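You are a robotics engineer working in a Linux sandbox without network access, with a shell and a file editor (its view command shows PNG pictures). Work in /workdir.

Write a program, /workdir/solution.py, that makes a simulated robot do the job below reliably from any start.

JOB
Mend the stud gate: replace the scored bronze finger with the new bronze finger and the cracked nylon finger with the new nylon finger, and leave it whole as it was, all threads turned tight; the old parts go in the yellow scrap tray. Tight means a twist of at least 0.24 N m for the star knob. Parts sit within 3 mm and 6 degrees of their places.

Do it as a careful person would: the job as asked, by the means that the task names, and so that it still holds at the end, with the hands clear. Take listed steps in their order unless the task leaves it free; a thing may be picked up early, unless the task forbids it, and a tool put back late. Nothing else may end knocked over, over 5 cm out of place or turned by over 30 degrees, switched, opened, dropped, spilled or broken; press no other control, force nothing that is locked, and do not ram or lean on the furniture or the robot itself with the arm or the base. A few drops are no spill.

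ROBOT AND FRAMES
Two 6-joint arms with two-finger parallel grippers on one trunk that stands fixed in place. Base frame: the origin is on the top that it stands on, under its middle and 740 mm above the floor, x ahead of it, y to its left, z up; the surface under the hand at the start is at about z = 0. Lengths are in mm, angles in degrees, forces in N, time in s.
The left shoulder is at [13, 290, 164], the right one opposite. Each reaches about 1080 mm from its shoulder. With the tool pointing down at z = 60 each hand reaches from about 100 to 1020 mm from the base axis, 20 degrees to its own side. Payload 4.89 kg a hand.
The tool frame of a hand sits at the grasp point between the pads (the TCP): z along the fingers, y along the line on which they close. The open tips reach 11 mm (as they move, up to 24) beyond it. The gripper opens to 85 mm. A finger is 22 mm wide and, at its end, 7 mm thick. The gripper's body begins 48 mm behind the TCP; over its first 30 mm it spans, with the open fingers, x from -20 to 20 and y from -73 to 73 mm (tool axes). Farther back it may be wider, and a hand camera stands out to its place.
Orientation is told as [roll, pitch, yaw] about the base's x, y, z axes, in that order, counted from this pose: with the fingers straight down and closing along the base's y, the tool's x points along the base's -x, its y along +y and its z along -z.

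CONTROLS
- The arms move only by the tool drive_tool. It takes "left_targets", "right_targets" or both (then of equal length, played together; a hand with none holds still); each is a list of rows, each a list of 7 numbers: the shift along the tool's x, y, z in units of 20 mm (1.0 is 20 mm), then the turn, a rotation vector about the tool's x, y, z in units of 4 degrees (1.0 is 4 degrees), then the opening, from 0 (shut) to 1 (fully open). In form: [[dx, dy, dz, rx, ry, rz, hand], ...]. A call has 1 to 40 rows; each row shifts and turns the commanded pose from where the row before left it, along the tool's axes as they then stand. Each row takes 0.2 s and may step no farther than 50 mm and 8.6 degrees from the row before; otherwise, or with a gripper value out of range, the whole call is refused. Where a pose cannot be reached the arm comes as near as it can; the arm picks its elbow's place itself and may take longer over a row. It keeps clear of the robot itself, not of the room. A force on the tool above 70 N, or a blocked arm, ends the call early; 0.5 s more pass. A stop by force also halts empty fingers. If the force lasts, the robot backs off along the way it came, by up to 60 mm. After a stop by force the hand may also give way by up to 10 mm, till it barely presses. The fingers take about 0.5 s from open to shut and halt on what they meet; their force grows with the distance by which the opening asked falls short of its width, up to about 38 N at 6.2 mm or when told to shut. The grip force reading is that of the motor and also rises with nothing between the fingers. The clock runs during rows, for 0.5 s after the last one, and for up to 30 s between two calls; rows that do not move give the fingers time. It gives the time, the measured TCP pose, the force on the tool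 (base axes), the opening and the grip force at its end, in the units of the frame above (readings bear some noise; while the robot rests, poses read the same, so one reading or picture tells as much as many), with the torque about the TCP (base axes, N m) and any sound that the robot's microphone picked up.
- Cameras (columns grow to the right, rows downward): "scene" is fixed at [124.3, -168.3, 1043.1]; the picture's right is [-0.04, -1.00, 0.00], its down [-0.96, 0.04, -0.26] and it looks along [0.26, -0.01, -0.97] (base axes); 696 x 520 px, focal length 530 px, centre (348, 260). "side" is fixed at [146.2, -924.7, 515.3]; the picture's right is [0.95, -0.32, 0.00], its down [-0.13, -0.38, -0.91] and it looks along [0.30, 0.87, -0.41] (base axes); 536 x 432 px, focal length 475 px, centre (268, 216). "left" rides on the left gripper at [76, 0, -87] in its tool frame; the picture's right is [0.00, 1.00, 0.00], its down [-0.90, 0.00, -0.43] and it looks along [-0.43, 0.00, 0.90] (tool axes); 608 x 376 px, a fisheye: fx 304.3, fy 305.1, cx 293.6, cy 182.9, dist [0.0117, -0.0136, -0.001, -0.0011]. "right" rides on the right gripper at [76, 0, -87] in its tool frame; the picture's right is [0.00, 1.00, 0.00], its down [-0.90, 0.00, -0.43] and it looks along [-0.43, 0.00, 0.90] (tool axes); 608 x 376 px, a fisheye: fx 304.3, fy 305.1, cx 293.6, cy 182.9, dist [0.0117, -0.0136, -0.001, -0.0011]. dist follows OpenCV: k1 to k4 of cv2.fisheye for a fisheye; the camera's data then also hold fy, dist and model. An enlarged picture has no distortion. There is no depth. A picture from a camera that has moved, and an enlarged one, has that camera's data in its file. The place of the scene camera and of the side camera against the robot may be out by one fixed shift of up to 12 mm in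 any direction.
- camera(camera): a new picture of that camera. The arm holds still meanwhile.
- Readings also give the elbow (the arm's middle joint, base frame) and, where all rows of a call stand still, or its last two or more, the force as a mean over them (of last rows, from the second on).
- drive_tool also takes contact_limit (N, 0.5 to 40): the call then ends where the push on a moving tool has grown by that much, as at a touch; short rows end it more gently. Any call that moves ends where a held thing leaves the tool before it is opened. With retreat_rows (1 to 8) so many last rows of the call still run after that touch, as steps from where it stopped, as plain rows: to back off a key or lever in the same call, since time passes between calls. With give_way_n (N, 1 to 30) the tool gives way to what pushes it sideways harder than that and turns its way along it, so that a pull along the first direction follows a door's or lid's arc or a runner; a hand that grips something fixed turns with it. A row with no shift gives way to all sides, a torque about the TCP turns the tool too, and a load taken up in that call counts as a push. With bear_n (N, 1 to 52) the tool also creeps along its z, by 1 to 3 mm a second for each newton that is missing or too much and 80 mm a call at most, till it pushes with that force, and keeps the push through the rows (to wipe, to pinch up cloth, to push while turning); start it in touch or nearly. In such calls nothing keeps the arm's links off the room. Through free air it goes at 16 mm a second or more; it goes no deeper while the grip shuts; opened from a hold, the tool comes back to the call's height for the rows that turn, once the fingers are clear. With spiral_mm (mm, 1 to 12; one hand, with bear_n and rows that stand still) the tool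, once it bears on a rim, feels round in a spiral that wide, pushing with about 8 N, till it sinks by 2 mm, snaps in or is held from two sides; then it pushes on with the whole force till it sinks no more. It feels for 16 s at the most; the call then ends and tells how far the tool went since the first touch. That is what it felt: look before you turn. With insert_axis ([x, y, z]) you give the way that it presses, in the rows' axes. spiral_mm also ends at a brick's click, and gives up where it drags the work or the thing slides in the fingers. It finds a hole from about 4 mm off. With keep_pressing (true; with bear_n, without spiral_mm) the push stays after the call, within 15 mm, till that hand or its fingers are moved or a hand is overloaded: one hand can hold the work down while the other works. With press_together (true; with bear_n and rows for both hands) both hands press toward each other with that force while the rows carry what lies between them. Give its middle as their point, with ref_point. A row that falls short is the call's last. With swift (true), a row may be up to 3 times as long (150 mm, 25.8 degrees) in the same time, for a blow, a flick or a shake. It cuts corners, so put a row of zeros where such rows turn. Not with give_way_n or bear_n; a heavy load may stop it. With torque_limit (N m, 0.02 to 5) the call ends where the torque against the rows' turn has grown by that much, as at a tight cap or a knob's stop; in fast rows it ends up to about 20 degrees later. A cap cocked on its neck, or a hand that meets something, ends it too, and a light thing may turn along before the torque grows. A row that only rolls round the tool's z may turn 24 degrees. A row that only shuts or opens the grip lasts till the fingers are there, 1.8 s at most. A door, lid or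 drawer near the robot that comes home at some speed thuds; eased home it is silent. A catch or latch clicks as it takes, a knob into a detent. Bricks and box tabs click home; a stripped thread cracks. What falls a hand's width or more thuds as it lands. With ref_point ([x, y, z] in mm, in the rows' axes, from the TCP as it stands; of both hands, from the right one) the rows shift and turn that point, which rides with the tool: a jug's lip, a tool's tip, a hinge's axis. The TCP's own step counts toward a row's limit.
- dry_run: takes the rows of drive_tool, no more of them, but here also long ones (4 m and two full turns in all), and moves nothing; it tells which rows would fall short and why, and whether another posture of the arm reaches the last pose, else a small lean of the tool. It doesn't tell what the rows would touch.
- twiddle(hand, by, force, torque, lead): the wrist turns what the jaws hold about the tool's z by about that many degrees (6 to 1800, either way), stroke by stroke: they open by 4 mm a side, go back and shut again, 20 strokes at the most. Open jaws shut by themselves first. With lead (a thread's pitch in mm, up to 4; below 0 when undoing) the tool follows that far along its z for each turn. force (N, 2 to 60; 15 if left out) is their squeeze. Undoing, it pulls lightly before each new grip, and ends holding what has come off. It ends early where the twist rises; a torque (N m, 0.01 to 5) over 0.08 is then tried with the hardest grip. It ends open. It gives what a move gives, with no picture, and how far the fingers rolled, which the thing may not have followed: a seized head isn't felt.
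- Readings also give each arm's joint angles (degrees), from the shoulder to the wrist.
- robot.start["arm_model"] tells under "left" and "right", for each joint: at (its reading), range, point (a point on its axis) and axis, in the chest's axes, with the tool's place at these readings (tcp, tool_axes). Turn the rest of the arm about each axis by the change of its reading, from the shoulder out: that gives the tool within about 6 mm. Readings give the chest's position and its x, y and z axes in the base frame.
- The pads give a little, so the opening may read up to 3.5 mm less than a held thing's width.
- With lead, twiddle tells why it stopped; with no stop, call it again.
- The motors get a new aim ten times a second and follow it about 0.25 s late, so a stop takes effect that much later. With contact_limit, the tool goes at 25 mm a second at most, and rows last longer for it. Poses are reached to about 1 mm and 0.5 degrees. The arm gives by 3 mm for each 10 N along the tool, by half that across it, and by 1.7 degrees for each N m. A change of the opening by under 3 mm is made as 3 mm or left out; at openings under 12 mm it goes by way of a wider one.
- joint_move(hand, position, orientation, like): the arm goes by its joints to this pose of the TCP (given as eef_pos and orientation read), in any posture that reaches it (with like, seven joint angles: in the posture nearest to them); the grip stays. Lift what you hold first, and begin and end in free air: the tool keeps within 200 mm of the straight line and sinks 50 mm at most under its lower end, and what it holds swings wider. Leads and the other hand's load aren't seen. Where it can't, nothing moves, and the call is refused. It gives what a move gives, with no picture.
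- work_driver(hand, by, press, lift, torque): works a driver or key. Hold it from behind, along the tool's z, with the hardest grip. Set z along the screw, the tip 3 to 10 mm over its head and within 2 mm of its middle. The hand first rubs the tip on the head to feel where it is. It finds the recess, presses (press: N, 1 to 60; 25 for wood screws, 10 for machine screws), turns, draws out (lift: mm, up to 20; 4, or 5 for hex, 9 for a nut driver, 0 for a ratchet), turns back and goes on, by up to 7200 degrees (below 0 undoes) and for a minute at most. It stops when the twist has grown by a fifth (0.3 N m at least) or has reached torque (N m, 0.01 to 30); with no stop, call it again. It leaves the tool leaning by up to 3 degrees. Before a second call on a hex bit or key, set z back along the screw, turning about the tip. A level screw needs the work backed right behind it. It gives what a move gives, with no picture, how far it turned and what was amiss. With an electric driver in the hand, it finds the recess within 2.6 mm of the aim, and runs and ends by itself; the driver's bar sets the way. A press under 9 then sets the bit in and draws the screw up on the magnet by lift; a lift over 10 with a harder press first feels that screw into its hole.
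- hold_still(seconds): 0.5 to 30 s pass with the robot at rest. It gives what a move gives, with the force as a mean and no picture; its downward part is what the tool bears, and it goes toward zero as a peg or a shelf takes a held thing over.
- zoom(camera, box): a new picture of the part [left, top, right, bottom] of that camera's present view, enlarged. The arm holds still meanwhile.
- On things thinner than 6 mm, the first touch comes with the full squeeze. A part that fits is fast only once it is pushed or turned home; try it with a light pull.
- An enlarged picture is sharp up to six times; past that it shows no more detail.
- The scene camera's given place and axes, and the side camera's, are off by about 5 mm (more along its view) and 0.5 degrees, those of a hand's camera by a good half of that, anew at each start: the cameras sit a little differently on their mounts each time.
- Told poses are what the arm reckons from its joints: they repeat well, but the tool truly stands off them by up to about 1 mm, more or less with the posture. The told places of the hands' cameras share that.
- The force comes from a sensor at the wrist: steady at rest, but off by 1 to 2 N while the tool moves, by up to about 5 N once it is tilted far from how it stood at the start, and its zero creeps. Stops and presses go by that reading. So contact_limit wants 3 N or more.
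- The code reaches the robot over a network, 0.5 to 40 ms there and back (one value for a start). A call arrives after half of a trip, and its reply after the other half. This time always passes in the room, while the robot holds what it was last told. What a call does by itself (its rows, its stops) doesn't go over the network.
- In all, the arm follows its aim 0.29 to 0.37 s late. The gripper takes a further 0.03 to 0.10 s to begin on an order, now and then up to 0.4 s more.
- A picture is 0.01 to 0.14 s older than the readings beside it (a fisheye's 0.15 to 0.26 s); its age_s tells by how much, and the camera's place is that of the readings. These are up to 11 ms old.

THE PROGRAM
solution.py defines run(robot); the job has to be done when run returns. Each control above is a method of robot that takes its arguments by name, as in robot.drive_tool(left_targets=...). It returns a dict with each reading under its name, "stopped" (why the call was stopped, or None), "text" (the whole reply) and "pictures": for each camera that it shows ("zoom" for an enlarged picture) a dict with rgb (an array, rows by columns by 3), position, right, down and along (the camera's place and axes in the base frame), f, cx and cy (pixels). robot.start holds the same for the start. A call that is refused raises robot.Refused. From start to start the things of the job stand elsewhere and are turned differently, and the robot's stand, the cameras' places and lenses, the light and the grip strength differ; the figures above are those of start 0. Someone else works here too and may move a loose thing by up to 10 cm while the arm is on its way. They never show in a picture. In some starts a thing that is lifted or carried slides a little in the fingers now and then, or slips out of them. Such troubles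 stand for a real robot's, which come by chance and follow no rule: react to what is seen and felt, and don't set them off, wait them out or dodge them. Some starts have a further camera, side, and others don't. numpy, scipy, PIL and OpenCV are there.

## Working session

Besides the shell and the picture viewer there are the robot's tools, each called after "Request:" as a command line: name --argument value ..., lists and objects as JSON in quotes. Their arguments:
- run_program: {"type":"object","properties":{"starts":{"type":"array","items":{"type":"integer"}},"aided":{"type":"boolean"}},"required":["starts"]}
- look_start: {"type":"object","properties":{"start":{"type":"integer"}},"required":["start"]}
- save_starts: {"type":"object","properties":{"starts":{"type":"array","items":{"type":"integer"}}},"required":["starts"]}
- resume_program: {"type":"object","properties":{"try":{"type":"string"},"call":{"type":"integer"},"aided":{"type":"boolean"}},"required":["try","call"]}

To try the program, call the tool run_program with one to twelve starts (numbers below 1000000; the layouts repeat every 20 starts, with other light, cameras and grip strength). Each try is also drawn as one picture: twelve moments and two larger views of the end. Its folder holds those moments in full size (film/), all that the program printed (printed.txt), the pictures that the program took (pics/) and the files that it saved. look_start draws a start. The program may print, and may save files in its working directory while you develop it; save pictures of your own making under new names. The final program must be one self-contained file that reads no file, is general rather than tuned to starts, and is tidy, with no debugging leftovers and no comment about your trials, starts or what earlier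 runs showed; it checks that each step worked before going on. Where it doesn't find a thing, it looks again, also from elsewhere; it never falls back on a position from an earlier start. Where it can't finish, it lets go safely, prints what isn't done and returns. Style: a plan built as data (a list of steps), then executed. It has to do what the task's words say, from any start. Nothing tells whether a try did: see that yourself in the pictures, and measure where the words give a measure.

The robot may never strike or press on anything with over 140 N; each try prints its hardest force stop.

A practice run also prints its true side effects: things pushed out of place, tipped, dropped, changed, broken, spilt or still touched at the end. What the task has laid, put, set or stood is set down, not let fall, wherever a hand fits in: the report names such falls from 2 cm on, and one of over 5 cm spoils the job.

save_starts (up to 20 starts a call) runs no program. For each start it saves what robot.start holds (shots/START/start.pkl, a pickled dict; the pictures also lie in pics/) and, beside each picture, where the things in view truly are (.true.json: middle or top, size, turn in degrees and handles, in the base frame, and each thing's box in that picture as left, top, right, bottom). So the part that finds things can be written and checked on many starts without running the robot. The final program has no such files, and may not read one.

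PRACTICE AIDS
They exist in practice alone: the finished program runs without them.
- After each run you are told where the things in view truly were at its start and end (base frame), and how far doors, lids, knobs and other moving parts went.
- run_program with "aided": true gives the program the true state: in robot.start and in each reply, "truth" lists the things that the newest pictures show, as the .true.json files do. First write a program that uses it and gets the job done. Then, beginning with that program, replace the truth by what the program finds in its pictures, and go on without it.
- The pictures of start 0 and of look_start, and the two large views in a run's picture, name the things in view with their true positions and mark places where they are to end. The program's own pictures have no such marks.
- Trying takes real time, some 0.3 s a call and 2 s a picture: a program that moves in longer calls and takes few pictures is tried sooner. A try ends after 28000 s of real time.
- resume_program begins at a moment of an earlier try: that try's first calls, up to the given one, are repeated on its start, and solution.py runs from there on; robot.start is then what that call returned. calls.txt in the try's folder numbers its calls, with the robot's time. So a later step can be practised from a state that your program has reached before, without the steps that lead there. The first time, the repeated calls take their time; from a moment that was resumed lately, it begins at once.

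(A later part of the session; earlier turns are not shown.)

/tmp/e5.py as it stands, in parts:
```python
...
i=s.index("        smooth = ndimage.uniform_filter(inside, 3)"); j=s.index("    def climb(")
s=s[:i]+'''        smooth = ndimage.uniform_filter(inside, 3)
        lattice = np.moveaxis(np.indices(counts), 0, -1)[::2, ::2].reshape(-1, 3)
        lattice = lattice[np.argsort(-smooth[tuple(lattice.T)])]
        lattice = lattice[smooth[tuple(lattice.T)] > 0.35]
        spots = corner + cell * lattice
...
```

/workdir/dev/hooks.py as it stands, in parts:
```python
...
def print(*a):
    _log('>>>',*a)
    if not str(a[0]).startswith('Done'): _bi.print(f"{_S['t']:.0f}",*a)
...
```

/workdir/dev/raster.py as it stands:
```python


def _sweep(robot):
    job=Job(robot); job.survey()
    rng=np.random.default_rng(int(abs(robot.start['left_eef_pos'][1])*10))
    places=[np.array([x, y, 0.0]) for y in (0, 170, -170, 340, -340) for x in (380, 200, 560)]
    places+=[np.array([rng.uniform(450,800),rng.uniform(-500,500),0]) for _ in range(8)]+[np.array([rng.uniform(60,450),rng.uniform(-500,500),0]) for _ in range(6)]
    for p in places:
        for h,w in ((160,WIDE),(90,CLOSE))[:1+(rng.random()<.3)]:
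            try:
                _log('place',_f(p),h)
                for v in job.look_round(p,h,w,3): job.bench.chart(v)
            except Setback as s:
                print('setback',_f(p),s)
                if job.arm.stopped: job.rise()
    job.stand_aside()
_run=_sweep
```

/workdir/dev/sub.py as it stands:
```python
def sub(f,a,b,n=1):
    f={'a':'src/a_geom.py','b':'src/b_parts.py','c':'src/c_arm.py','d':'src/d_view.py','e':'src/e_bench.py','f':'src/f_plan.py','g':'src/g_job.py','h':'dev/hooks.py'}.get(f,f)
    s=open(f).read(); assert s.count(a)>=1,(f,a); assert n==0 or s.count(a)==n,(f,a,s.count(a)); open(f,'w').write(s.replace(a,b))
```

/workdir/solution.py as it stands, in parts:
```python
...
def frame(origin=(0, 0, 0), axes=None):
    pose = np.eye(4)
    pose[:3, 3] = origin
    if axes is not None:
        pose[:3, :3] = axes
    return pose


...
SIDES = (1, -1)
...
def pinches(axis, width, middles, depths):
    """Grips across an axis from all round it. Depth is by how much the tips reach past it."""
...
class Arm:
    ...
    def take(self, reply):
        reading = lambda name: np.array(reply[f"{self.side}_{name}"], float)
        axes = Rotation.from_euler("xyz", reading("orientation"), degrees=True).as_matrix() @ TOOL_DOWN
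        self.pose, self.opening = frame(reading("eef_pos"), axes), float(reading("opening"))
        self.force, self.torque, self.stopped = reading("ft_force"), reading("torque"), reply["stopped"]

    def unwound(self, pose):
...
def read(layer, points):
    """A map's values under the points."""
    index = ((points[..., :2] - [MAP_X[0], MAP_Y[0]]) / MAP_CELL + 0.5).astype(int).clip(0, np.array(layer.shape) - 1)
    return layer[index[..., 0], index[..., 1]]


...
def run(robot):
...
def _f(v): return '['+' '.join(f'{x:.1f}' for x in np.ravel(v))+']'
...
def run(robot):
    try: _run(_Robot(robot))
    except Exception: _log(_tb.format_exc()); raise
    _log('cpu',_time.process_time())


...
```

```bash
cd /workdir && cat src/g_job.py; ls runs/035_start66 | grep ov | tr '\n' ' '
```

```text
# ---------------------------------------------------------------- the job

WIDE, CLOSE = 376, 290
MATCH, GOOD_MATCH, SEAT_PLAY = 0.6, 0.8, 3.2
ATTEMPTS = 20
PITCH, TIGHTENING_TORQUE = 1.25, 0.4
HELD_FAST, HELD_LOOSELY = np.array([0.3, 0.15, 0.15, 0.15, 0.15, 1.0]), np.array([0.5, 0.15, 0.5, 0.3, 0.7, 1.0])
SLIDES = [nudge(np.array([x, 0, z, 0, pitch, 0.0])) for x in (-2, 2) for z in (0, 3, 6) for pitch in (-4, 0, 4)]


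@contextlib.contextmanager
def trying():
    """Reports a setback, so that the loop around it can try again."""
    try:
        yield
    except Setback as setback:
        print(f"Trying again: {setback}.")


class Job:
    def __init__(self, robot):
        self.arm, self.idle_arm = Arm(robot, "left"), Arm(robot, "right")
        self.hand_camera, self.scene_camera = Camera(robot, "left", self.arm), Camera(robot, "scene")
        self.gate, self.tray = Thing("stud gate", GATE_KIND, "blue", "steel"), Thing("scrap tray", TRAY_KIND, "yellow")
        self.cover, self.knob = Thing("gate cover", COVER_KIND, "blue"), Thing("star knob", KNOB_KIND, "black and brass")
        self.old = [Thing("scored bronze finger", FINGER_KIND, "brown"), Thing("cracked nylon finger", FINGER_KIND, "khaki")]
        self.new = [Thing("new bronze finger", FINGER_KIND, "gold"), Thing("new nylon finger", FINGER_KIND, "white")]
        for part, seat in zip([self.cover, self.knob, *self.old], [COVER_SEAT, KNOB_SEAT, *FINGER_SEATS]):
            part.seat = seat
            part.ride(self.gate, seat)
        self.bench = Bench(self.gate, [self.tray, self.cover, self.knob, *self.old, *self.new])
        self.planner, self.overviews, self.shove = Planner(self.bench, self.arm), [], frame()

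    @property
    def held(self):
        return next((thing for thing in self.bench.things if thing.bearer is self.arm), None)

    # -- moving

    def move(self, *goals, **how):
        """Moves the hand and tells whether it got there. Notices when its load is gone."""
        there, held = self.arm.move(*goals, **how), self.held
        if held is not None and ("left the tool" in (self.arm.stopped or "") or self.arm.opening < held.width - 7):
            held.ride(None)
            held.unsure = True
            self.arm.move(opening=held.width + PLAY, rest=5)
            self.arm.move(raised(self.arm.aim, 40), contact_limit=10)
            raise Setback(f"the {held.name} slipped out of the hand")
        return there

    def travel(self, goal, opening=None):
        """Rises clear of everything and goes to a pose, keeping low over whatever is in the way."""
        if opening is not None and abs(opening - self.arm.asked_opening) > 1:
            self.rise()
            self.arm.asked_opening = opening
        first, *course = self.planner.course(goal, self.held)
        if first[2, 3] > self.arm.aim[2, 3] and not self.move(first, contact_limit=20):
            raise Setback("the hand met something as it rose")
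        if not self.move(*course, goal, rest=1):
            self.planner.snags.append(goal)
            raise Setback("the hand did not get to its place")

    def rise(self):
        if not self.planner.clear(self.arm.aim[None], self.held)[0]:
            self.move(raised(self.planner.course(self.arm.aim, self.held)[0], 10), contact_limit=20)

    def stand_aside(self):
        self.travel(down(ASIDE, 0))

    # -- looking

    def look(self, point, yaw, height, width):
        self.travel(self.planner.lookout(point, yaw, height, self.held), None if self.held else FULL_OPENING)
        return self.hand_camera.shoot(width)

    def look_round(self, point, height, width, count):
        """Views of a point from several sides, as far as they can be had, starting with the side that the hand is on."""
        yaws = sorted((60, -30, -120, -195), key=lambda yaw: abs(yaw - self.arm.unwound(self.arm.aim)[3]))[:count]
        views = []
        for yaw in sorted(yaws, reverse=yaws[0] > np.mean(yaws)):
            with trying():
                views.append(self.look(point, yaw, height, width))
        if not views:
            raise Setback("the hand's camera got no view")
        return views

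    def confirm(self, thing):
        """Checks from close by that a thing is where it is believed to be, and corrects its pose."""
        believed = thing.pose
        guesses = thing.kind.variants(believed) if thing.unsure else [believed]
        height, width = (90, CLOSE) if thing.loose else (150, WIDE)
        views = self.look_round(believed[:3, 3], height, width, 1 + (thing.unsure or not thing.kind.lies_flat(believed)))
        if self.bench.weigh(thing, views, guesses) < (MATCH if thing.loose or thing.unsure else GOOD_MATCH):
            thing.pose = believed
            return False
        self.settle(thing)
        for view in views:
            self.bench.chart(view)
        return True

    def settle(self, thing):
        """Notes what bears a thing that has just been seen."""
        thing.ride(None)
        thing.unsure = False
        if not thing.loose:
            return
        on_gate = inverse(self.gate.pose) @ thing.pose
        if thing is self.knob:
            if self.bench.on_stud(thing, thing.pose):
                thing.ride(self.gate, flat(0, 0, on_gate[2, 3], heading(on_gate[:3, 0])))
        elif thing.seat is not None and thing.kind.offset(on_gate, thing.seat) < SEAT_PLAY:
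            thing.ride(self.gate, thing.seat)
        elif self.tray.pose is not None:
            in_tray = carry(inverse(self.tray.pose) @ thing.pose, thing.shape.points)
            if (abs(in_tray[:, :2]) < [85, 65]).all() and in_tray[:, 2].mean() < 30:
                thing.ride(self.tray)

    def likely_places(self, thing):
        """Where to search, in turn: where the thing last was, what the scene camera suggests, then all the open mat."""
        lost = thing.pose is not None
        if lost:
            yield thing.pose[:3, 3] * [1, 1, 0]
            self.stand_aside()
            self.overviews = [self.scene_camera.shoot()]
        hints = [hint for view in self.overviews for hint in self.bench.candidates(thing, [view], MIDDLE, 450, lost)]
        hints = [pose[:3, 3] * [1, 1, 0] for _, pose in sorted(hints, key=lambda hint: -hint[0])]
        hints = spread([hint for hint in hints if hint[0] > BASE_AXIS["left"][0]], 70)[:4]
        yield from spread(hints + [np.array([x, y, 0.0]) for y in (0, 170, -170, 340, -340) for x in (380, 200, 560)], 70)

    def hunt(self, thing):
        thing.ride(None)
        believed, thing.unsure = thing.pose, True
        for place in self.likely_places(thing):
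            try:
                views = self.look_round(place, 160, WIDE, 3)
                for view in views if self.hand_camera.calibrated else ():
                    self.bench.chart(view)
                if self.bench.search(thing, views, place, 190) > MATCH - 0.1 and self.confirm(thing):
                    return
            except Setback:
                if self.held is None and self.arm.stopped:
                    self.rise()
            thing.pose = believed
        raise Stuck(f"the {thing.name} is nowhere to be seen")

    def locate(self, thing):
        """Finds a thing. One that has gone astray may have shoved the tray or other parts, so these are looked at too."""
        if thing.pose is None:
            return self.hunt(thing)
        if not thing.unsure and self.confirm(thing):
            return
        thing.unsure = True
        if thing.loose and thing.distance_to(self.tray) < 200:
            before = self.tray.pose
            self.locate(self.tray)
            self.shove = self.tray.pose @ inverse(before) @ self.shove
        self.hunt(thing)
        for other in self.bench.known(thing) if thing.loose else ():
            if other.loose and other.bearer is None and thing.distance_to(other) < 20:
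                self.locate(other)

    # -- handling

    def reach_for(self, thing, grip, width):
        """Brings the open jaws round a thing and checks that it is between them."""
        tool, believed = thing.pose @ grip, thing.pose
        above = tool @ APPROACH
        self.travel(above, width + PLAY)
        there = self.move(tool, contact_limit=8, rest=2)
        if there:
            quality = self.bench.refine(thing, [self.hand_camera.shoot(CLOSE)], LEVEL, 3.0)
            there = quality > MATCH - 0.15 + 0.04 * difference(believed, thing.pose)[0]
        if not there or thing.bearer is self.gate:
            thing.pose = believed
        if not there:
            thing.unsure, thing.misses = True, thing.misses + 1
            self.move(above)
            raise Setback(f"the {thing.name} is not where the hand went for it")

    def pick(self, thing, grip, width):
        self.reach_for(thing, grip, width)
        if thing is self.knob and thing.bearer is self.gate:
            self.turn_off_thread()
        else:
            self.arm.grip(0)
        if not -3.5 < self.arm.opening - width < 1.5:
            self.let_go(width)
            thing.unsure, thing.misses = True, thing.misses + 1
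            raise Setback(f"the jaws did not close on the {thing.name}")
        offset = inverse(self.arm.pose) @ thing.pose @ grip
        thing.ride(self.arm, frame(offset[:3, 3] * [1, 0, 1]) @ inverse(grip))
        thing.width, thing.misses = width, 0

    def let_go(self, width):
        self.arm.grip(width + PLAY)
        self.arm.move(self.arm.aim @ APPROACH)

    def put(self, thing, goal, bearer):
        """Carries the held thing over its goal, checks hold and goal in a picture, and lowers it till it is borne."""
        tool = lambda: goal @ inverse(thing.local)
        height = self.planner.headroom(tool()[None], thing)[0]
        self.travel(raised(tool(), height))
        view = self.hand_camera.shoot(WIDE if bearer is self.tray else CLOSE + 40)
        self.check_hold(thing, view)
        if bearer is not None:
            goal = self.check_bearer(bearer, view) @ goal
        if np.isinf(self.planner.grip_costs(thing, goal, [thing.hold], np.ones(1, bool))[0]):
            raise Setback(f"the {thing.name} has slid too far in the jaws")
        self.move(raised(tool(), height - 4), rest=1)
        self.move(raised(tool(), -2.5), contact_limit=7, rest=1)
        threaded = thing is self.knob and bearer is self.gate
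        if thing.pose[2, 3] - goal[2, 3] > 4.5 or (threaded and not self.start_thread()):
            self.planner.snags += [tool()] * (bearer is not self.gate)
            self.move(raised(self.arm.aim, height), contact_limit=15)
            thing.misses += 1
            raise Setback(f"the {thing.name} did not go into its place")
        thing.ride(None, flat(*goal[:3, 3], heading(thing.pose[:3, 0])) if threaded else goal)
        thing.misses = 0
        self.let_go(thing.width)

    def drag_free(self, thing):
        """Presses lightly on a thing that cannot be gripped where it lies, and slides it toward open space."""
        thing.unsure, thing.misses = True, 0
        if thing.bearer is self.gate:
            return
        tool, shift = self.planner.drag(thing)
        self.travel(raised(tool, 25), 0)
        self.move(raised(tool, -5), contact_limit=5)
        pressed = raised(self.arm.aim, -2)
        self.move(pressed, rest=2)
        self.move(frame(shift) @ pressed, contact_limit=15, rest=1)
        self.move(raised(self.arm.aim, 30))

    def take(self, thing, goals):
        try:
            if thing.misses > 1:
                raise Wedged(f"the {thing.name} is hard to get at")
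            grip, _ = self.planner.route(thing, goals)
        except Wedged:
            self.drag_free(thing)
            raise
        self.pick(thing, grip.pose, grip.width)

    def check_hold(self, thing, view):
        """Finds how the thing lies in the jaws: as it was gripped, unless a slide explains the view clearly better."""
        gripped, results = thing.local, []
        for slide, freedom, bonus in [(frame(), HELD_FAST, 0.09)] + [(slide, HELD_LOOSELY, 0.0) for slide in SLIDES]:
            thing.local = slide @ gripped
            quality = self.bench.refine(thing, [view], freedom, 3.0, self.arm.pose)
            results.append((quality + bonus - 0.015 * angle_between(gripped[2, :3], thing.local[2, :3]), thing.local))
        thing.local = max(results, key=lambda result: result[0])[1]

    def check_bearer(self, bearer, view):
        """Fits the gate or the tray anew from where the hand stands. Returns how it has shifted."""
        believed = bearer.pose
        if bearer is self.gate:
            fit(bearer, [view], self.bench.known(), [0.7, 0.7, 0, 0, 0, 0.3], 2.5)
        elif self.bench.refine(bearer, [view]) < MATCH or bearer.kind.offset(bearer.pose, believed) > 5:
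            bearer.pose = believed
            self.locate(bearer)
            raise Setback(f"the {bearer.name} is not where it was")
        return bearer.pose @ inverse(believed)

    def bring(self, thing, bearer, goals, arrived):
        """Moves a thing till it is seen to have arrived, taking it up again after any mishap."""
        for _ in range(ATTEMPTS):
            with trying():
                if self.held is None:
                    self.locate(thing)
                    if arrived():
                        return
                    self.take(thing, goals())
                places = goals()
                _, place = self.planner.route(thing, places, regrip=thing.misses > 0)
                self.put(thing, place, bearer if any(place is pose for pose, _ in places) else None)
        raise Stuck(f"the {thing.name} could not be brought to its place")

    def turn_off_thread(self):
        start, self.knob.tight = self.arm.pose[2, 3], False
        while self.arm.pose[2, 3] < start + 14:
            before = self.arm.pose[2, 3]
            if "come off" in self.arm.twiddle(by=-1080, force=20, torque=1.0, lead=-PITCH):
                self.arm.asked_opening = 0.0
                self.knob.pose = raised(self.knob.pose, self.arm.pose[2, 3] - start - 1.5)
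                return
            if self.arm.pose[2, 3] < before + 0.3:
                break
        self.arm.asked_opening = self.arm.opening

    def start_thread(self):
        """Presses the held knob on and gives it a quarter turn about the stud. A light pull tells whether it has caught."""
        start, stud = self.arm.aim, self.gate.pose
        turned = lambda angles: np.array([stud @ flat(0, 0, -2.5, angle) @ inverse(stud) @ start for angle in angles])
        swing = turned(range(0, -91, -15))
        if not self.planner.reaches(swing).all():
            swing = turned([*range(0, 90, 15), *range(90, -1, -15)])
        self.move(*swing, rest=1)
        self.move(raised(swing[-1], 2.5), rest=1)
        self.move(raised(swing[-1], 6.5), contact_limit=6, rest=2)
        return self.arm.pose[2, 3] < start[2, 3] + 2

    def tighten(self, knob):
        self.reach_for(knob, inverse(knob.pose) @ down(knob.pose[:3, 3] + 15 * Z, heading(self.gate.pose[:3, 0])), 38)
        for _ in range(4):
            knob.tight = "rose to the torque" in self.arm.twiddle(by=1080, force=20, torque=TIGHTENING_TORQUE, lead=PITCH)
            if knob.tight or self.arm.pose[2, 3] < self.gate.pose[2, 3] + 84:
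                break
        self.let_go(38)
        knob.local = KNOB_SEAT

    # -- the steps

    def survey(self):
        """Clears the view, finds the gate, calibrates the hand's camera on it, and finds the tray and the new fingers."""
        self.bench.chart(self.scene_camera.shoot())
        for arm, place in ((self.arm, ASIDE), (self.idle_arm, PARKING)):
            if not arm.move(raised(arm.pose, 420 - arm.pose[2, 3]), down(place, 0), rest=2):
                raise Stuck(f"the {arm.side} hand did not get out of the way")
            self.overviews.append(self.scene_camera.shoot())
            self.bench.chart(self.overviews[-1])
        self.locate(self.gate)
        middle = self.gate.pose[:3, 3] + 40 * Z
        views = [self.look(middle + shift * unit(turn(Z, yaw) @ Y), yaw, height, CLOSE + 40)
                 for yaw, shift, height in ((-180, 30, 110), (-90, -30, 140), (0, 30, 80), (80, -30, 110))]
        if fit(self.gate, views, self.bench.known(), [8, 8, 0.2, 0, 0, 3], 8.0) < MATCH:
            raise Stuck("the gate does not look as it should")
        self.hand_camera.calibrated = True
        matches = []
        for seats in (FINGER_SEATS, FINGER_SEATS[::-1]):
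            for finger, seat in zip(self.old, seats):
                finger.local = seat
            matches.append((sum(self.bench.colour_match(finger, views) for finger in self.old), seats))
        for old, new, seat in zip(self.old, self.new, max(matches, key=lambda match: match[0])[1]):
            old.local = old.seat = new.seat = seat
        self.stand_aside()
        for view in [self.overviews[-1], *views, self.hand_camera.shoot(WIDE)]:
            self.bench.chart(view)
        for thing in (self.tray, *self.new):
            self.locate(thing)

    def set_aside(self, part):
        def arrived():
            bulk = carry(part.pose, part.kind.bulk)
            room = min(self.bench.gap(bulk, part).min(), self.bench.clutter_gap(bulk).min())
            return part.kind.lies_flat(part.pose) and part.pose[2, 2] > 0.9 and room > 10

        beside = self.gate.pose[:3, 3] + 90 * unit((ASIDE - self.gate.pose[:3, 3]) * [1, 1, 0])
        self.bring(part, None, lambda: self.planner.mat_poses(part, beside, part.kind.rests[:1]), arrived)

    def scrap(self, finger):
        """Lays an old finger in the tray so that it leaves room for the other."""
        places = lambda finger: self.planner.tray_poses(finger, self.tray)
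        waiting = [other for other in self.old if other is not finger and other.bearer is not self.tray]
        arrived = lambda: finger.bearer is self.tray and all(map(places, waiting))
        self.bring(finger, self.tray, lambda: places(finger), arrived)

    def install(self, part):
        goals = lambda: [(self.gate.pose @ part.seat @ twin, 3.0 * k) for k, twin in enumerate(part.kind.symmetries)]
        self.bring(part, self.gate, goals, lambda: part.bearer is self.gate)

    def screw_on(self, knob):
        goals = lambda: [(self.gate.pose @ KNOB_ON_STUD @ flat(0, 0, 0, yaw), abs(yaw) / 300) for yaw in range(-180, 180, 30)]
        for _ in range(ATTEMPTS):
            self.bring(knob, self.gate, goals, lambda: knob.bearer is self.gate)
            if knob.tight and knob.local[2, 3] < KNOB_SEAT[2, 3] + 2:
                return
            if knob.tight:
                print("Trying again: the star knob has jammed above its seat.")
                self.set_aside(knob)
                continue
            with trying():
                self.tighten(knob)
        raise Stuck("the star knob could not be turned tight")

    def put_back(self, tray):
        """Slides the tray back by its wall, if a fallen part has shoved it."""
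        place = None
        for _ in range(ATTEMPTS):
            with trying():
                self.locate(tray)
                place = inverse(self.shove) @ tray.pose if place is None else place
                shift, angle = difference(tray.pose, place)
                if shift < 25 and angle < 15:
                    return
                grip = self.planner.wall_grip(tray, place)
                self.pick(tray, grip.pose, grip.width)
                self.move(place @ grip.pose, contact_limit=15, rest=1)
                tray.ride(None, place)
                self.let_go(grip.width)
        raise Stuck(f"the {tray.name} could not be put back")

    def withdraw(self):
        """Sets down whatever is held and takes the hand clear."""
        held = self.held
        with contextlib.suppress(Setback):
            if held is not None:
                self.put(held, self.planner.route(held, self.planner.mat_poses(held, held.pose[:3, 3], held.kind.rests))[1], None)
        if self.held is not None:
            self.arm.move(raised(self.arm.aim, -self.arm.aim[2, 3]), contact_limit=7)
            held.ride(None)
            self.let_go(held.width)
        with contextlib.suppress(Setback):
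            self.stand_aside()


def run(robot):
    job = Job(robot)
    plan = [
        ("find the gate, the tray and the new fingers", job.survey),
        ("unscrew the star knob and set it aside", job.set_aside, job.knob),
        ("lift off the cover and set it aside", job.set_aside, job.cover),
        ("put the scored bronze finger in the scrap tray", job.scrap, job.old[0]),
        ("fit the new bronze finger", job.install, job.new[0]),
        ("put the cracked nylon finger in the scrap tray", job.scrap, job.old[1]),
        ("fit the new nylon finger", job.install, job.new[1]),
        ("see that the new bronze finger is still in its slot", job.install, job.new[0]),
        ("put the cover back", job.install, job.cover),
        ("screw the star knob on tight", job.screw_on, job.knob),
        ("see that the tray is in its place", job.put_back, job.tray),
        ("see that the scored bronze finger is still in the tray", job.scrap, job.old[0]),
        ("see that the cracked nylon finger is still in the tray", job.scrap, job.old[1]),
        ("take the hand clear", job.stand_aside),
    ]
    for number, (what, step, *things) in enumerate(plan):
        try:
            step(*things)
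        except (Stuck, Setback, robot.Refused) as trouble:
            print(f"Stopped: {trouble}. Not done:", "; ".join(entry[0] for entry in plan[number:]))
            job.withdraw()
            return
        print("Done:", what)
moves.txt ov012_search.jpg ov016_refine.jpg ov032_search.jpg ov036_refine.jpg ov042_search.jpg ov046_refine.jpg ov052_search.jpg ov056_refine.jpg ov060_refine.jpg ov063_refine.jpg ov069_hold.jpg ov075_refine.jpg ov079_refine.jpg ov082_refine.jpg ov086_hold.jpg ov092_refine.jpg ov096_refine.jpg ov099_refine.jpg ov110_refine.jpg ov116_search.jpg ov120_refine.jpg ov123_refine.jpg ov127_hold.jpg ov127_refine.jpg ov135_refine.jpg ov139_refine.jpg ov142_refine.jpg ov155_refine.jpg ov161_search.jpg ov165_refine.jpg ov168_refine.jpg ov172_hold.jpg ov180_refine.jpg ov184_refine.jpg ov187_refine.jpg ov198_refine.jpg ov204_search.jpg ov208_refine.jpg ov210_refine.jpg ov213_refine.jpg ov228_search.jpg ov232_refine.jpg ov235_refine.jpg ov239_hold.jpg ov247_refine.jpg ov251_refine.jpg ov253_refine.jpg ov256_refine.jpg ov271_search.jpg ov275_refine.jpg ov278_refine.jpg ov289_refine.jpg ov295_search.jpg ov299_refine.jpg ov302_refine.jpg ov306_hold.jpg ov312_refine.jpg ov315_refine.jpg ov319_hold.jpg ov327_refine.jpg ov329_refine.jpg ov332_refine.jpg ov336_hold.jpg ov347_refine.jpg ov350_refine.jpg ov359_refine.jpg ov361_refine.jpg ov365_refine.jpg ov369_refine.jpg 
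```

```bash
cd /workdir && ls runs/035_start66/pics | head -20; ls runs/035_start66/pics | wc -l; python3 -c "
import cv2, numpy as np
ims=[cv2.imread(f'runs/035_start66/{n}.jpg') for n in ('ov142_refine','ov168_refine','ov256_refine','ov327_refine')]
print([i.shape for i in ims])
"; ls runs/035_start66/pics | grep -E '^(14[0-3]|16[5-9]|25[3-7]|32[5-9]|33[0-3]|139)'
```

```text
000_left.json
000_left.png
000_right.json
000_right.png
000_scene.json
000_scene.png
000_side.json
000_side.png
001_scene.json
001_scene.png
003_scene.json
003_scene.png
005_scene.json
005_scene.png
008_zoom.json
008_zoom.png
012_zoom.json
012_zoom.png
014_zoom.json
014_zoom.png
248
[(608, 608, 3), (608, 608, 3), (608, 608, 3), (608, 1216, 3)]
140_zoom.json
140_zoom.png
142_zoom.json
142_zoom.png
165_zoom.json
165_zoom.png
168_zoom.json
168_zoom.png
255_zoom.json
255_zoom.png
257_zoom.json
257_zoom.png
325_zoom.json
325_zoom.png
327_zoom.json
327_zoom.png
330_zoom.json
330_zoom.png
332_zoom.json
332_zoom.png
```

```bash
cd /workdir && python3 -c "
import cv2, numpy as np
ims=[cv2.resize(cv2.imread(f'runs/035_start66/pics/{n}_zoom.png'),(600,600)) for n in ('140','142','165','168','255','327')]
cv2.imwrite('view/flipcheck.png', np.vstack([np.hstack(ims[:3]),np.hstack(ims[3:])]))
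"
```

```text
(no output)
```

View /workdir/view/flipcheck.png

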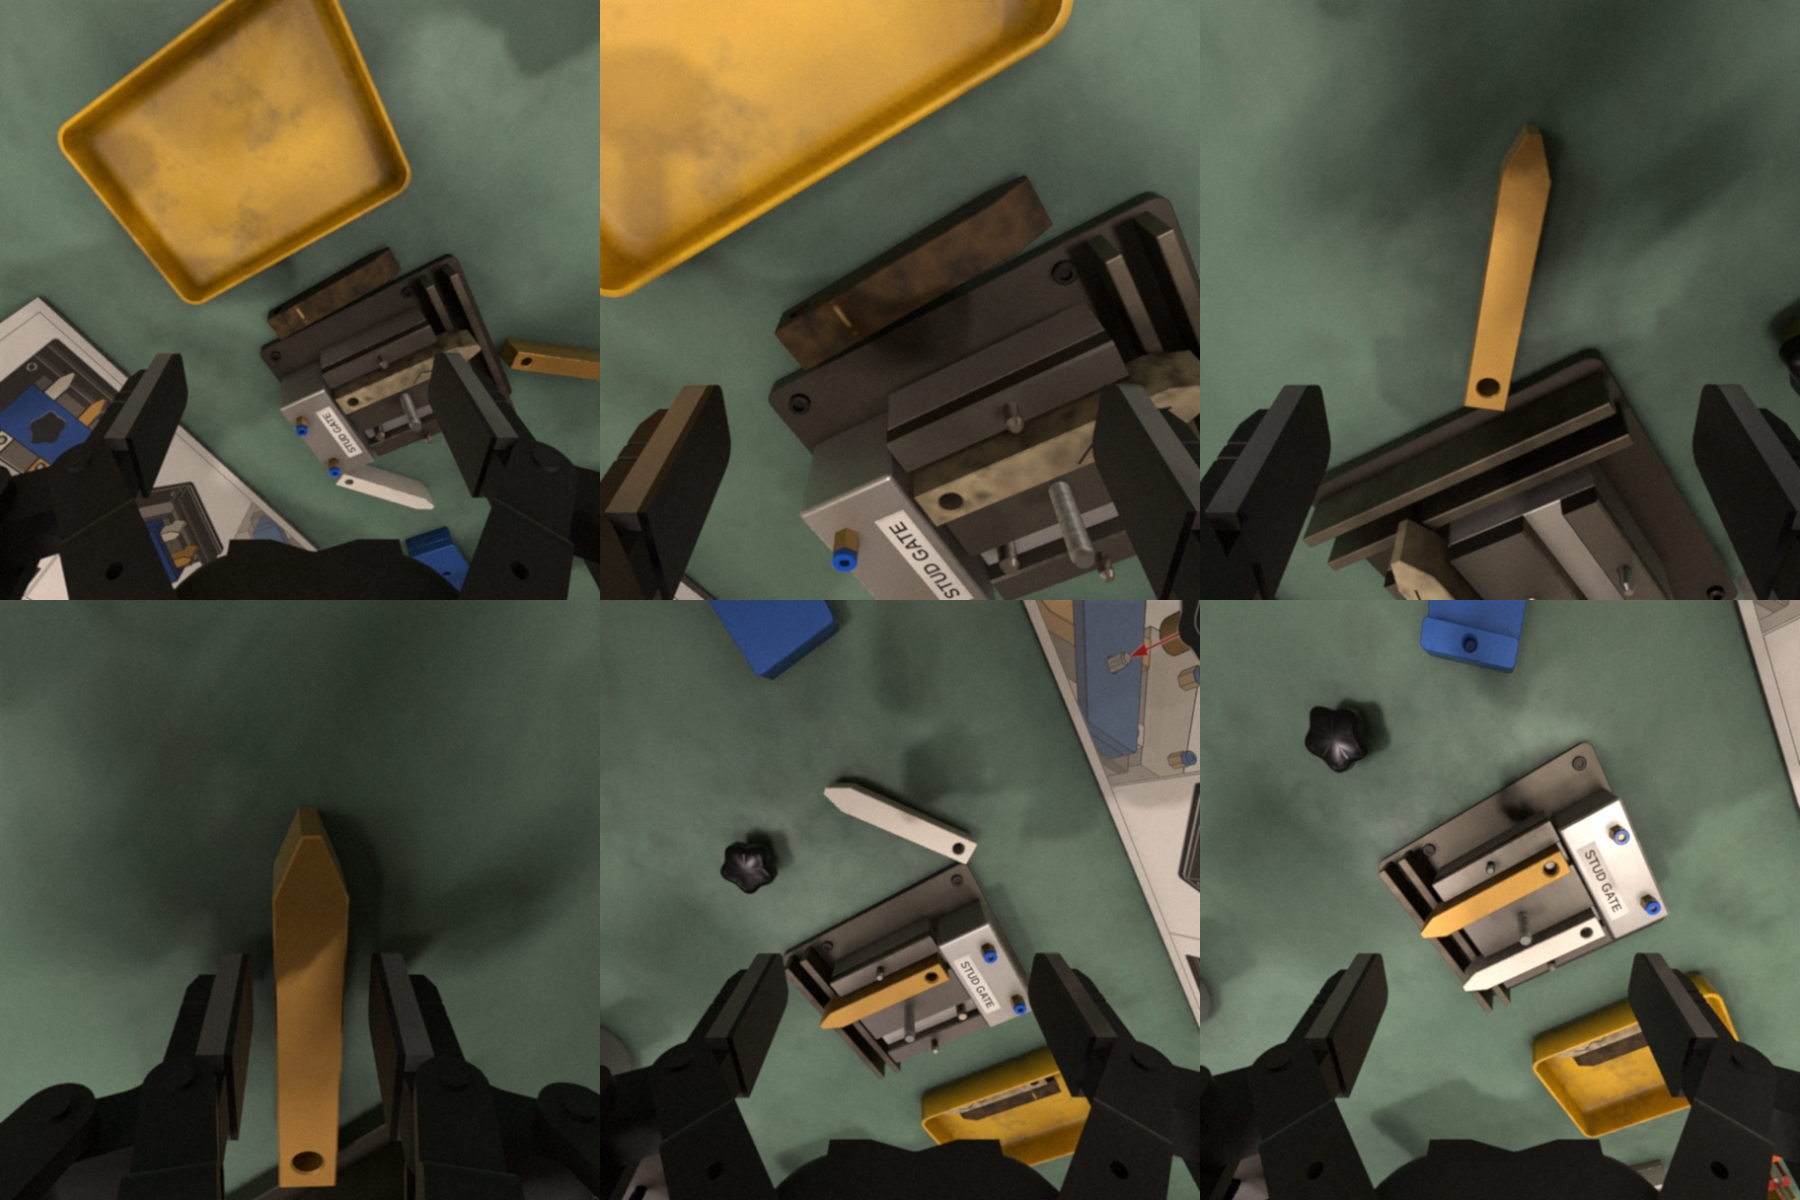

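```bash
cd /workdir && python3 -c "
import cv2, numpy as np
ims=[cv2.imread(f'runs/035_start66/{n}.jpg')[:608,:608] for n in ('ov142_refine','ov168_refine','ov256_refine','ov332_refine')]
cv2.imwrite('view/flipcheck.png', np.vstack([np.hstack(ims[:2]),np.hstack(ims[2:])]))
"
```

```text
(no output)
```

View /workdir/view/flipcheck.png

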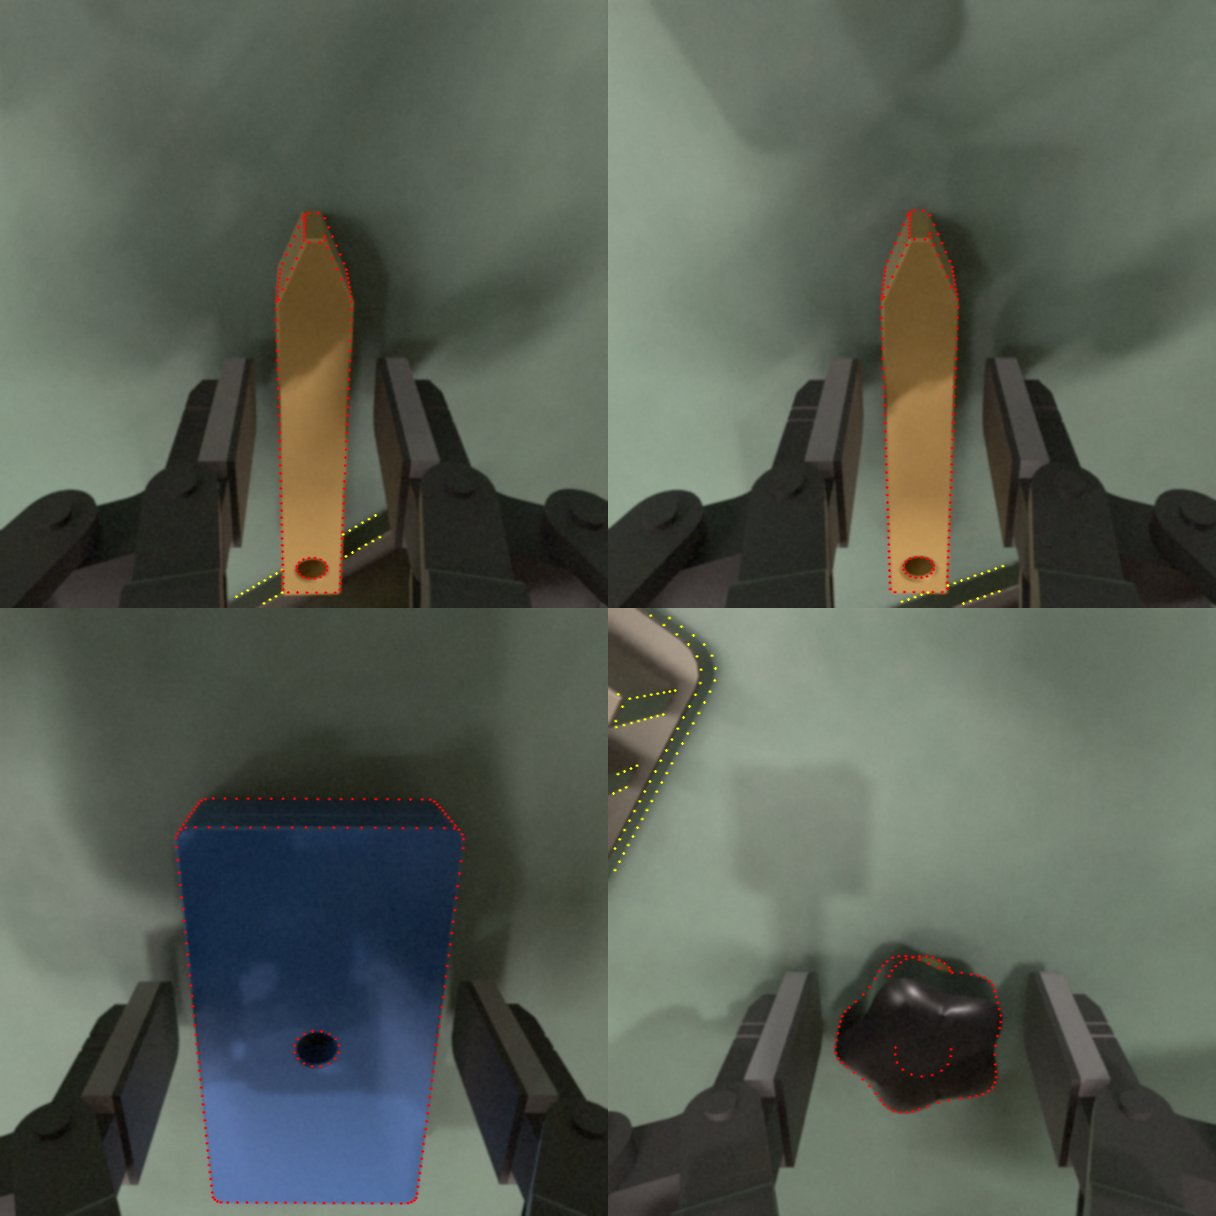

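```bash
cd /workdir && cat dev/build.sh && dev/build.sh && wc -l solution.py && grep -n -i -E "truth|pickle|imwrite|open\(|debug|trial|start [0-9]|todo|hook|stress" solution.py; awk 'length>130{print FILENAME": "FNR": "length}' solution.py; python3 - <<'E'
import ast,re,collections
s=open('solution.py').read(); t=ast.parse(s)
names=collections.Counter(re.findall(r'[A-Za-z_][A-Za-z_0-9]*',s))
defs=set()
for n in ast.walk(t):
    if isinstance(n,(ast.FunctionDef,ast.ClassDef)): defs.add(n.name)
    if isinstance(n,ast.Name) and isinstance(n.ctx,ast.Store): defs.add(n.id)
    if isinstance(n,ast.Attribute) and isinstance(n.ctx,ast.Store): defs.add(n.attr)
    if isinstance(n,ast.arg): defs.add(n.arg)
print([d for d in defs if names[d]<2])
loads=set(n.attr for n in ast.walk(t) if isinstance(n,ast.Attribute) and isinstance(n.ctx,ast.Load))
print('attr never read',[n.attr for n in ast.walk(t) if isinstance(n,ast.Attribute) and isinstance(n.ctx,ast.Store) and n.attr not in loads])
for f in ast.walk(t):
    if isinstance(f,ast.FunctionDef):
        st=set(n.id for n in ast.walk(f) if isinstance(n,ast.Name) and isinstance(n.ctx,ast.Store))|set(a.arg for a in f.args.args)
        ld=set(n.id for n in ast.walk(f) if isinstance(n,ast.Name) and isinstance(n.ctx,ast.Load))
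        u=st-ld-{'_','self'}
        if u: print(f.name,u)
E
python3 -m pyflakes solution.py 2>&1 | head; head -12 solution.py
```

```text
#!/bin/bash
cd /workdir; cat src/*.py "$@" > solution.py; (cd /tmp && PYTHONDONTWRITEBYTECODE=1 python3 -c "
import time;t=time.time()
exec(compile(open('/workdir/solution.py').read(),'solution.py','exec'));print('built',len(open('/workdir/solution.py').readlines()),'lines, load',round(time.time()-t,1),'s',[len(k.grips) for k in (FINGER_KIND,COVER_KIND,KNOB_KIND)],len(hand_outline(30)))")
built 1454 lines, load 1.7 s [2336, 882, 2056] 170
1454 solution.py
803:    def climb(self, scores, seeds, turns, freedom, climbers=30, trials=24):
812:            steps = self.random.normal(size=(len(poses), trials, 6)) * freedom * size * [1, 1, 1, 2.5, 2.5, 2.5]
814:            tried = np.repeat(poses, trials, 0)
817:            values = scores(tried).reshape(-1, trials)
818:            poses = tried[np.arange(len(poses)) * trials + values.argmax(1)]
solution.py: 304: 134
['run']
attr never read ['force', 'torque']
python3.13: No module named pyflakes
import collections
import contextlib
import functools
import itertools

import cv2
import numpy as np
from scipy import ndimage
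from scipy.spatial import ConvexHull
from scipy.spatial.transform import Rotation
```

```bash
cd /workdir && cat dev/sub.py && grep -n "\.force\|\.torque" dev/hooks.py dev/stress.py dev/raster.py | head; sed -n 304p solution.py
```

```text
def sub(f,a,b,n=1):
    f={'a':'src/a_geom.py','b':'src/b_parts.py','c':'src/c_arm.py','d':'src/d_view.py','e':'src/e_bench.py','f':'src/f_plan.py','g':'src/g_job.py','h':'dev/hooks.py'}.get(f,f)
    s=open(f).read(); assert s.count(a)>=1,(f,a); assert n==0 or s.count(a)==n,(f,a,s.count(a)); open(f,'w').write(s.replace(a,b))
dev/hooks.py:86:    if not r and not a.stopped and g: _log('ASTRAY',_f(a.pose[:3,3]-g[-1][:3,3]),_f(difference(a.pose,g[-1])),'F',_f(a.force))
dev/hooks.py:90:def _lg2(j,*a): _log('let go at',_f(j.arm.pose[:3,3]),'F',_f(j.arm.force),'op',j.arm.opening); return _lg(j,*a)
    + pinches(X, 52, [side * 43 * Y - 2 * Z for side in SIDES], (1, 6)) + pinches(Z, 20.5, [side * 43 * Y for side in SIDES], (0, 8)))
```

```bash
cd /workdir && python3 - <<'E'
exec(open('dev/sub.py').read())
sub('a','import collections\n','''"""Mends the stud gate: both worn fingers go into the scrap tray, the new ones into their slots, and the gate is closed again.

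The left hand does the work. Things are found by their colours, then measured by fitting their shapes to the edges in the
pictures. Grips and courses are planned against those shapes and a map of the open mat. After each move the part is looked at
again, and it is searched for and taken up anew if it is not where it should be. The plan is at the end, in run().
"""
import collections
''')
sub('b','''    + pinches(X, 52, [side * 43 * Y - 2 * Z for side in SIDES], (1, 6)) + pinches(Z, 20.5''','''    + pinches(X, 52, [side * 43 * Y - 2 * Z for side in SIDES], (1, 6))
    + pinches(Z, 20.5''')
sub('c','''        self.pose, self.opening = frame(reading("eef_pos"), axes), float(reading("opening"))
        self.force, self.torque, self.stopped = reading("ft_force"), reading("torque"), reply["stopped"]
''','''        self.pose, self.opening, self.stopped = frame(reading("eef_pos"), axes), float(reading("opening")), reply["stopped"]
''')
sub('e','trials','samples',0)
sub('h',",'F',_f(a.force))",")")
sub('h',",'F',_f(j.arm.force)","")
E
dev/build.sh; awk 'length>130{print FILENAME": "FNR": "length}' solution.py; grep -n "samples" solution.py; tail -5 solution.py; cp solution.py dev/solution_v1.py
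```

```text
built 1460 lines, load 1.8 s [2336, 882, 2056] 170
809:    def climb(self, scores, seeds, turns, freedom, climbers=30, samples=24):
818:            steps = self.random.normal(size=(len(poses), samples, 6)) * freedom * size * [1, 1, 1, 2.5, 2.5, 2.5]
820:            tried = np.repeat(poses, samples, 0)
823:            values = scores(tried).reshape(-1, samples)
824:            poses = tried[np.arange(len(poses)) * samples + values.argmax(1)]
        except (Stuck, Setback, robot.Refused) as trouble:
            print(f"Stopped: {trouble}. Not done:", "; ".join(entry[0] for entry in plan[number:]))
            job.withdraw()
            return
        print("Done:", what)
```

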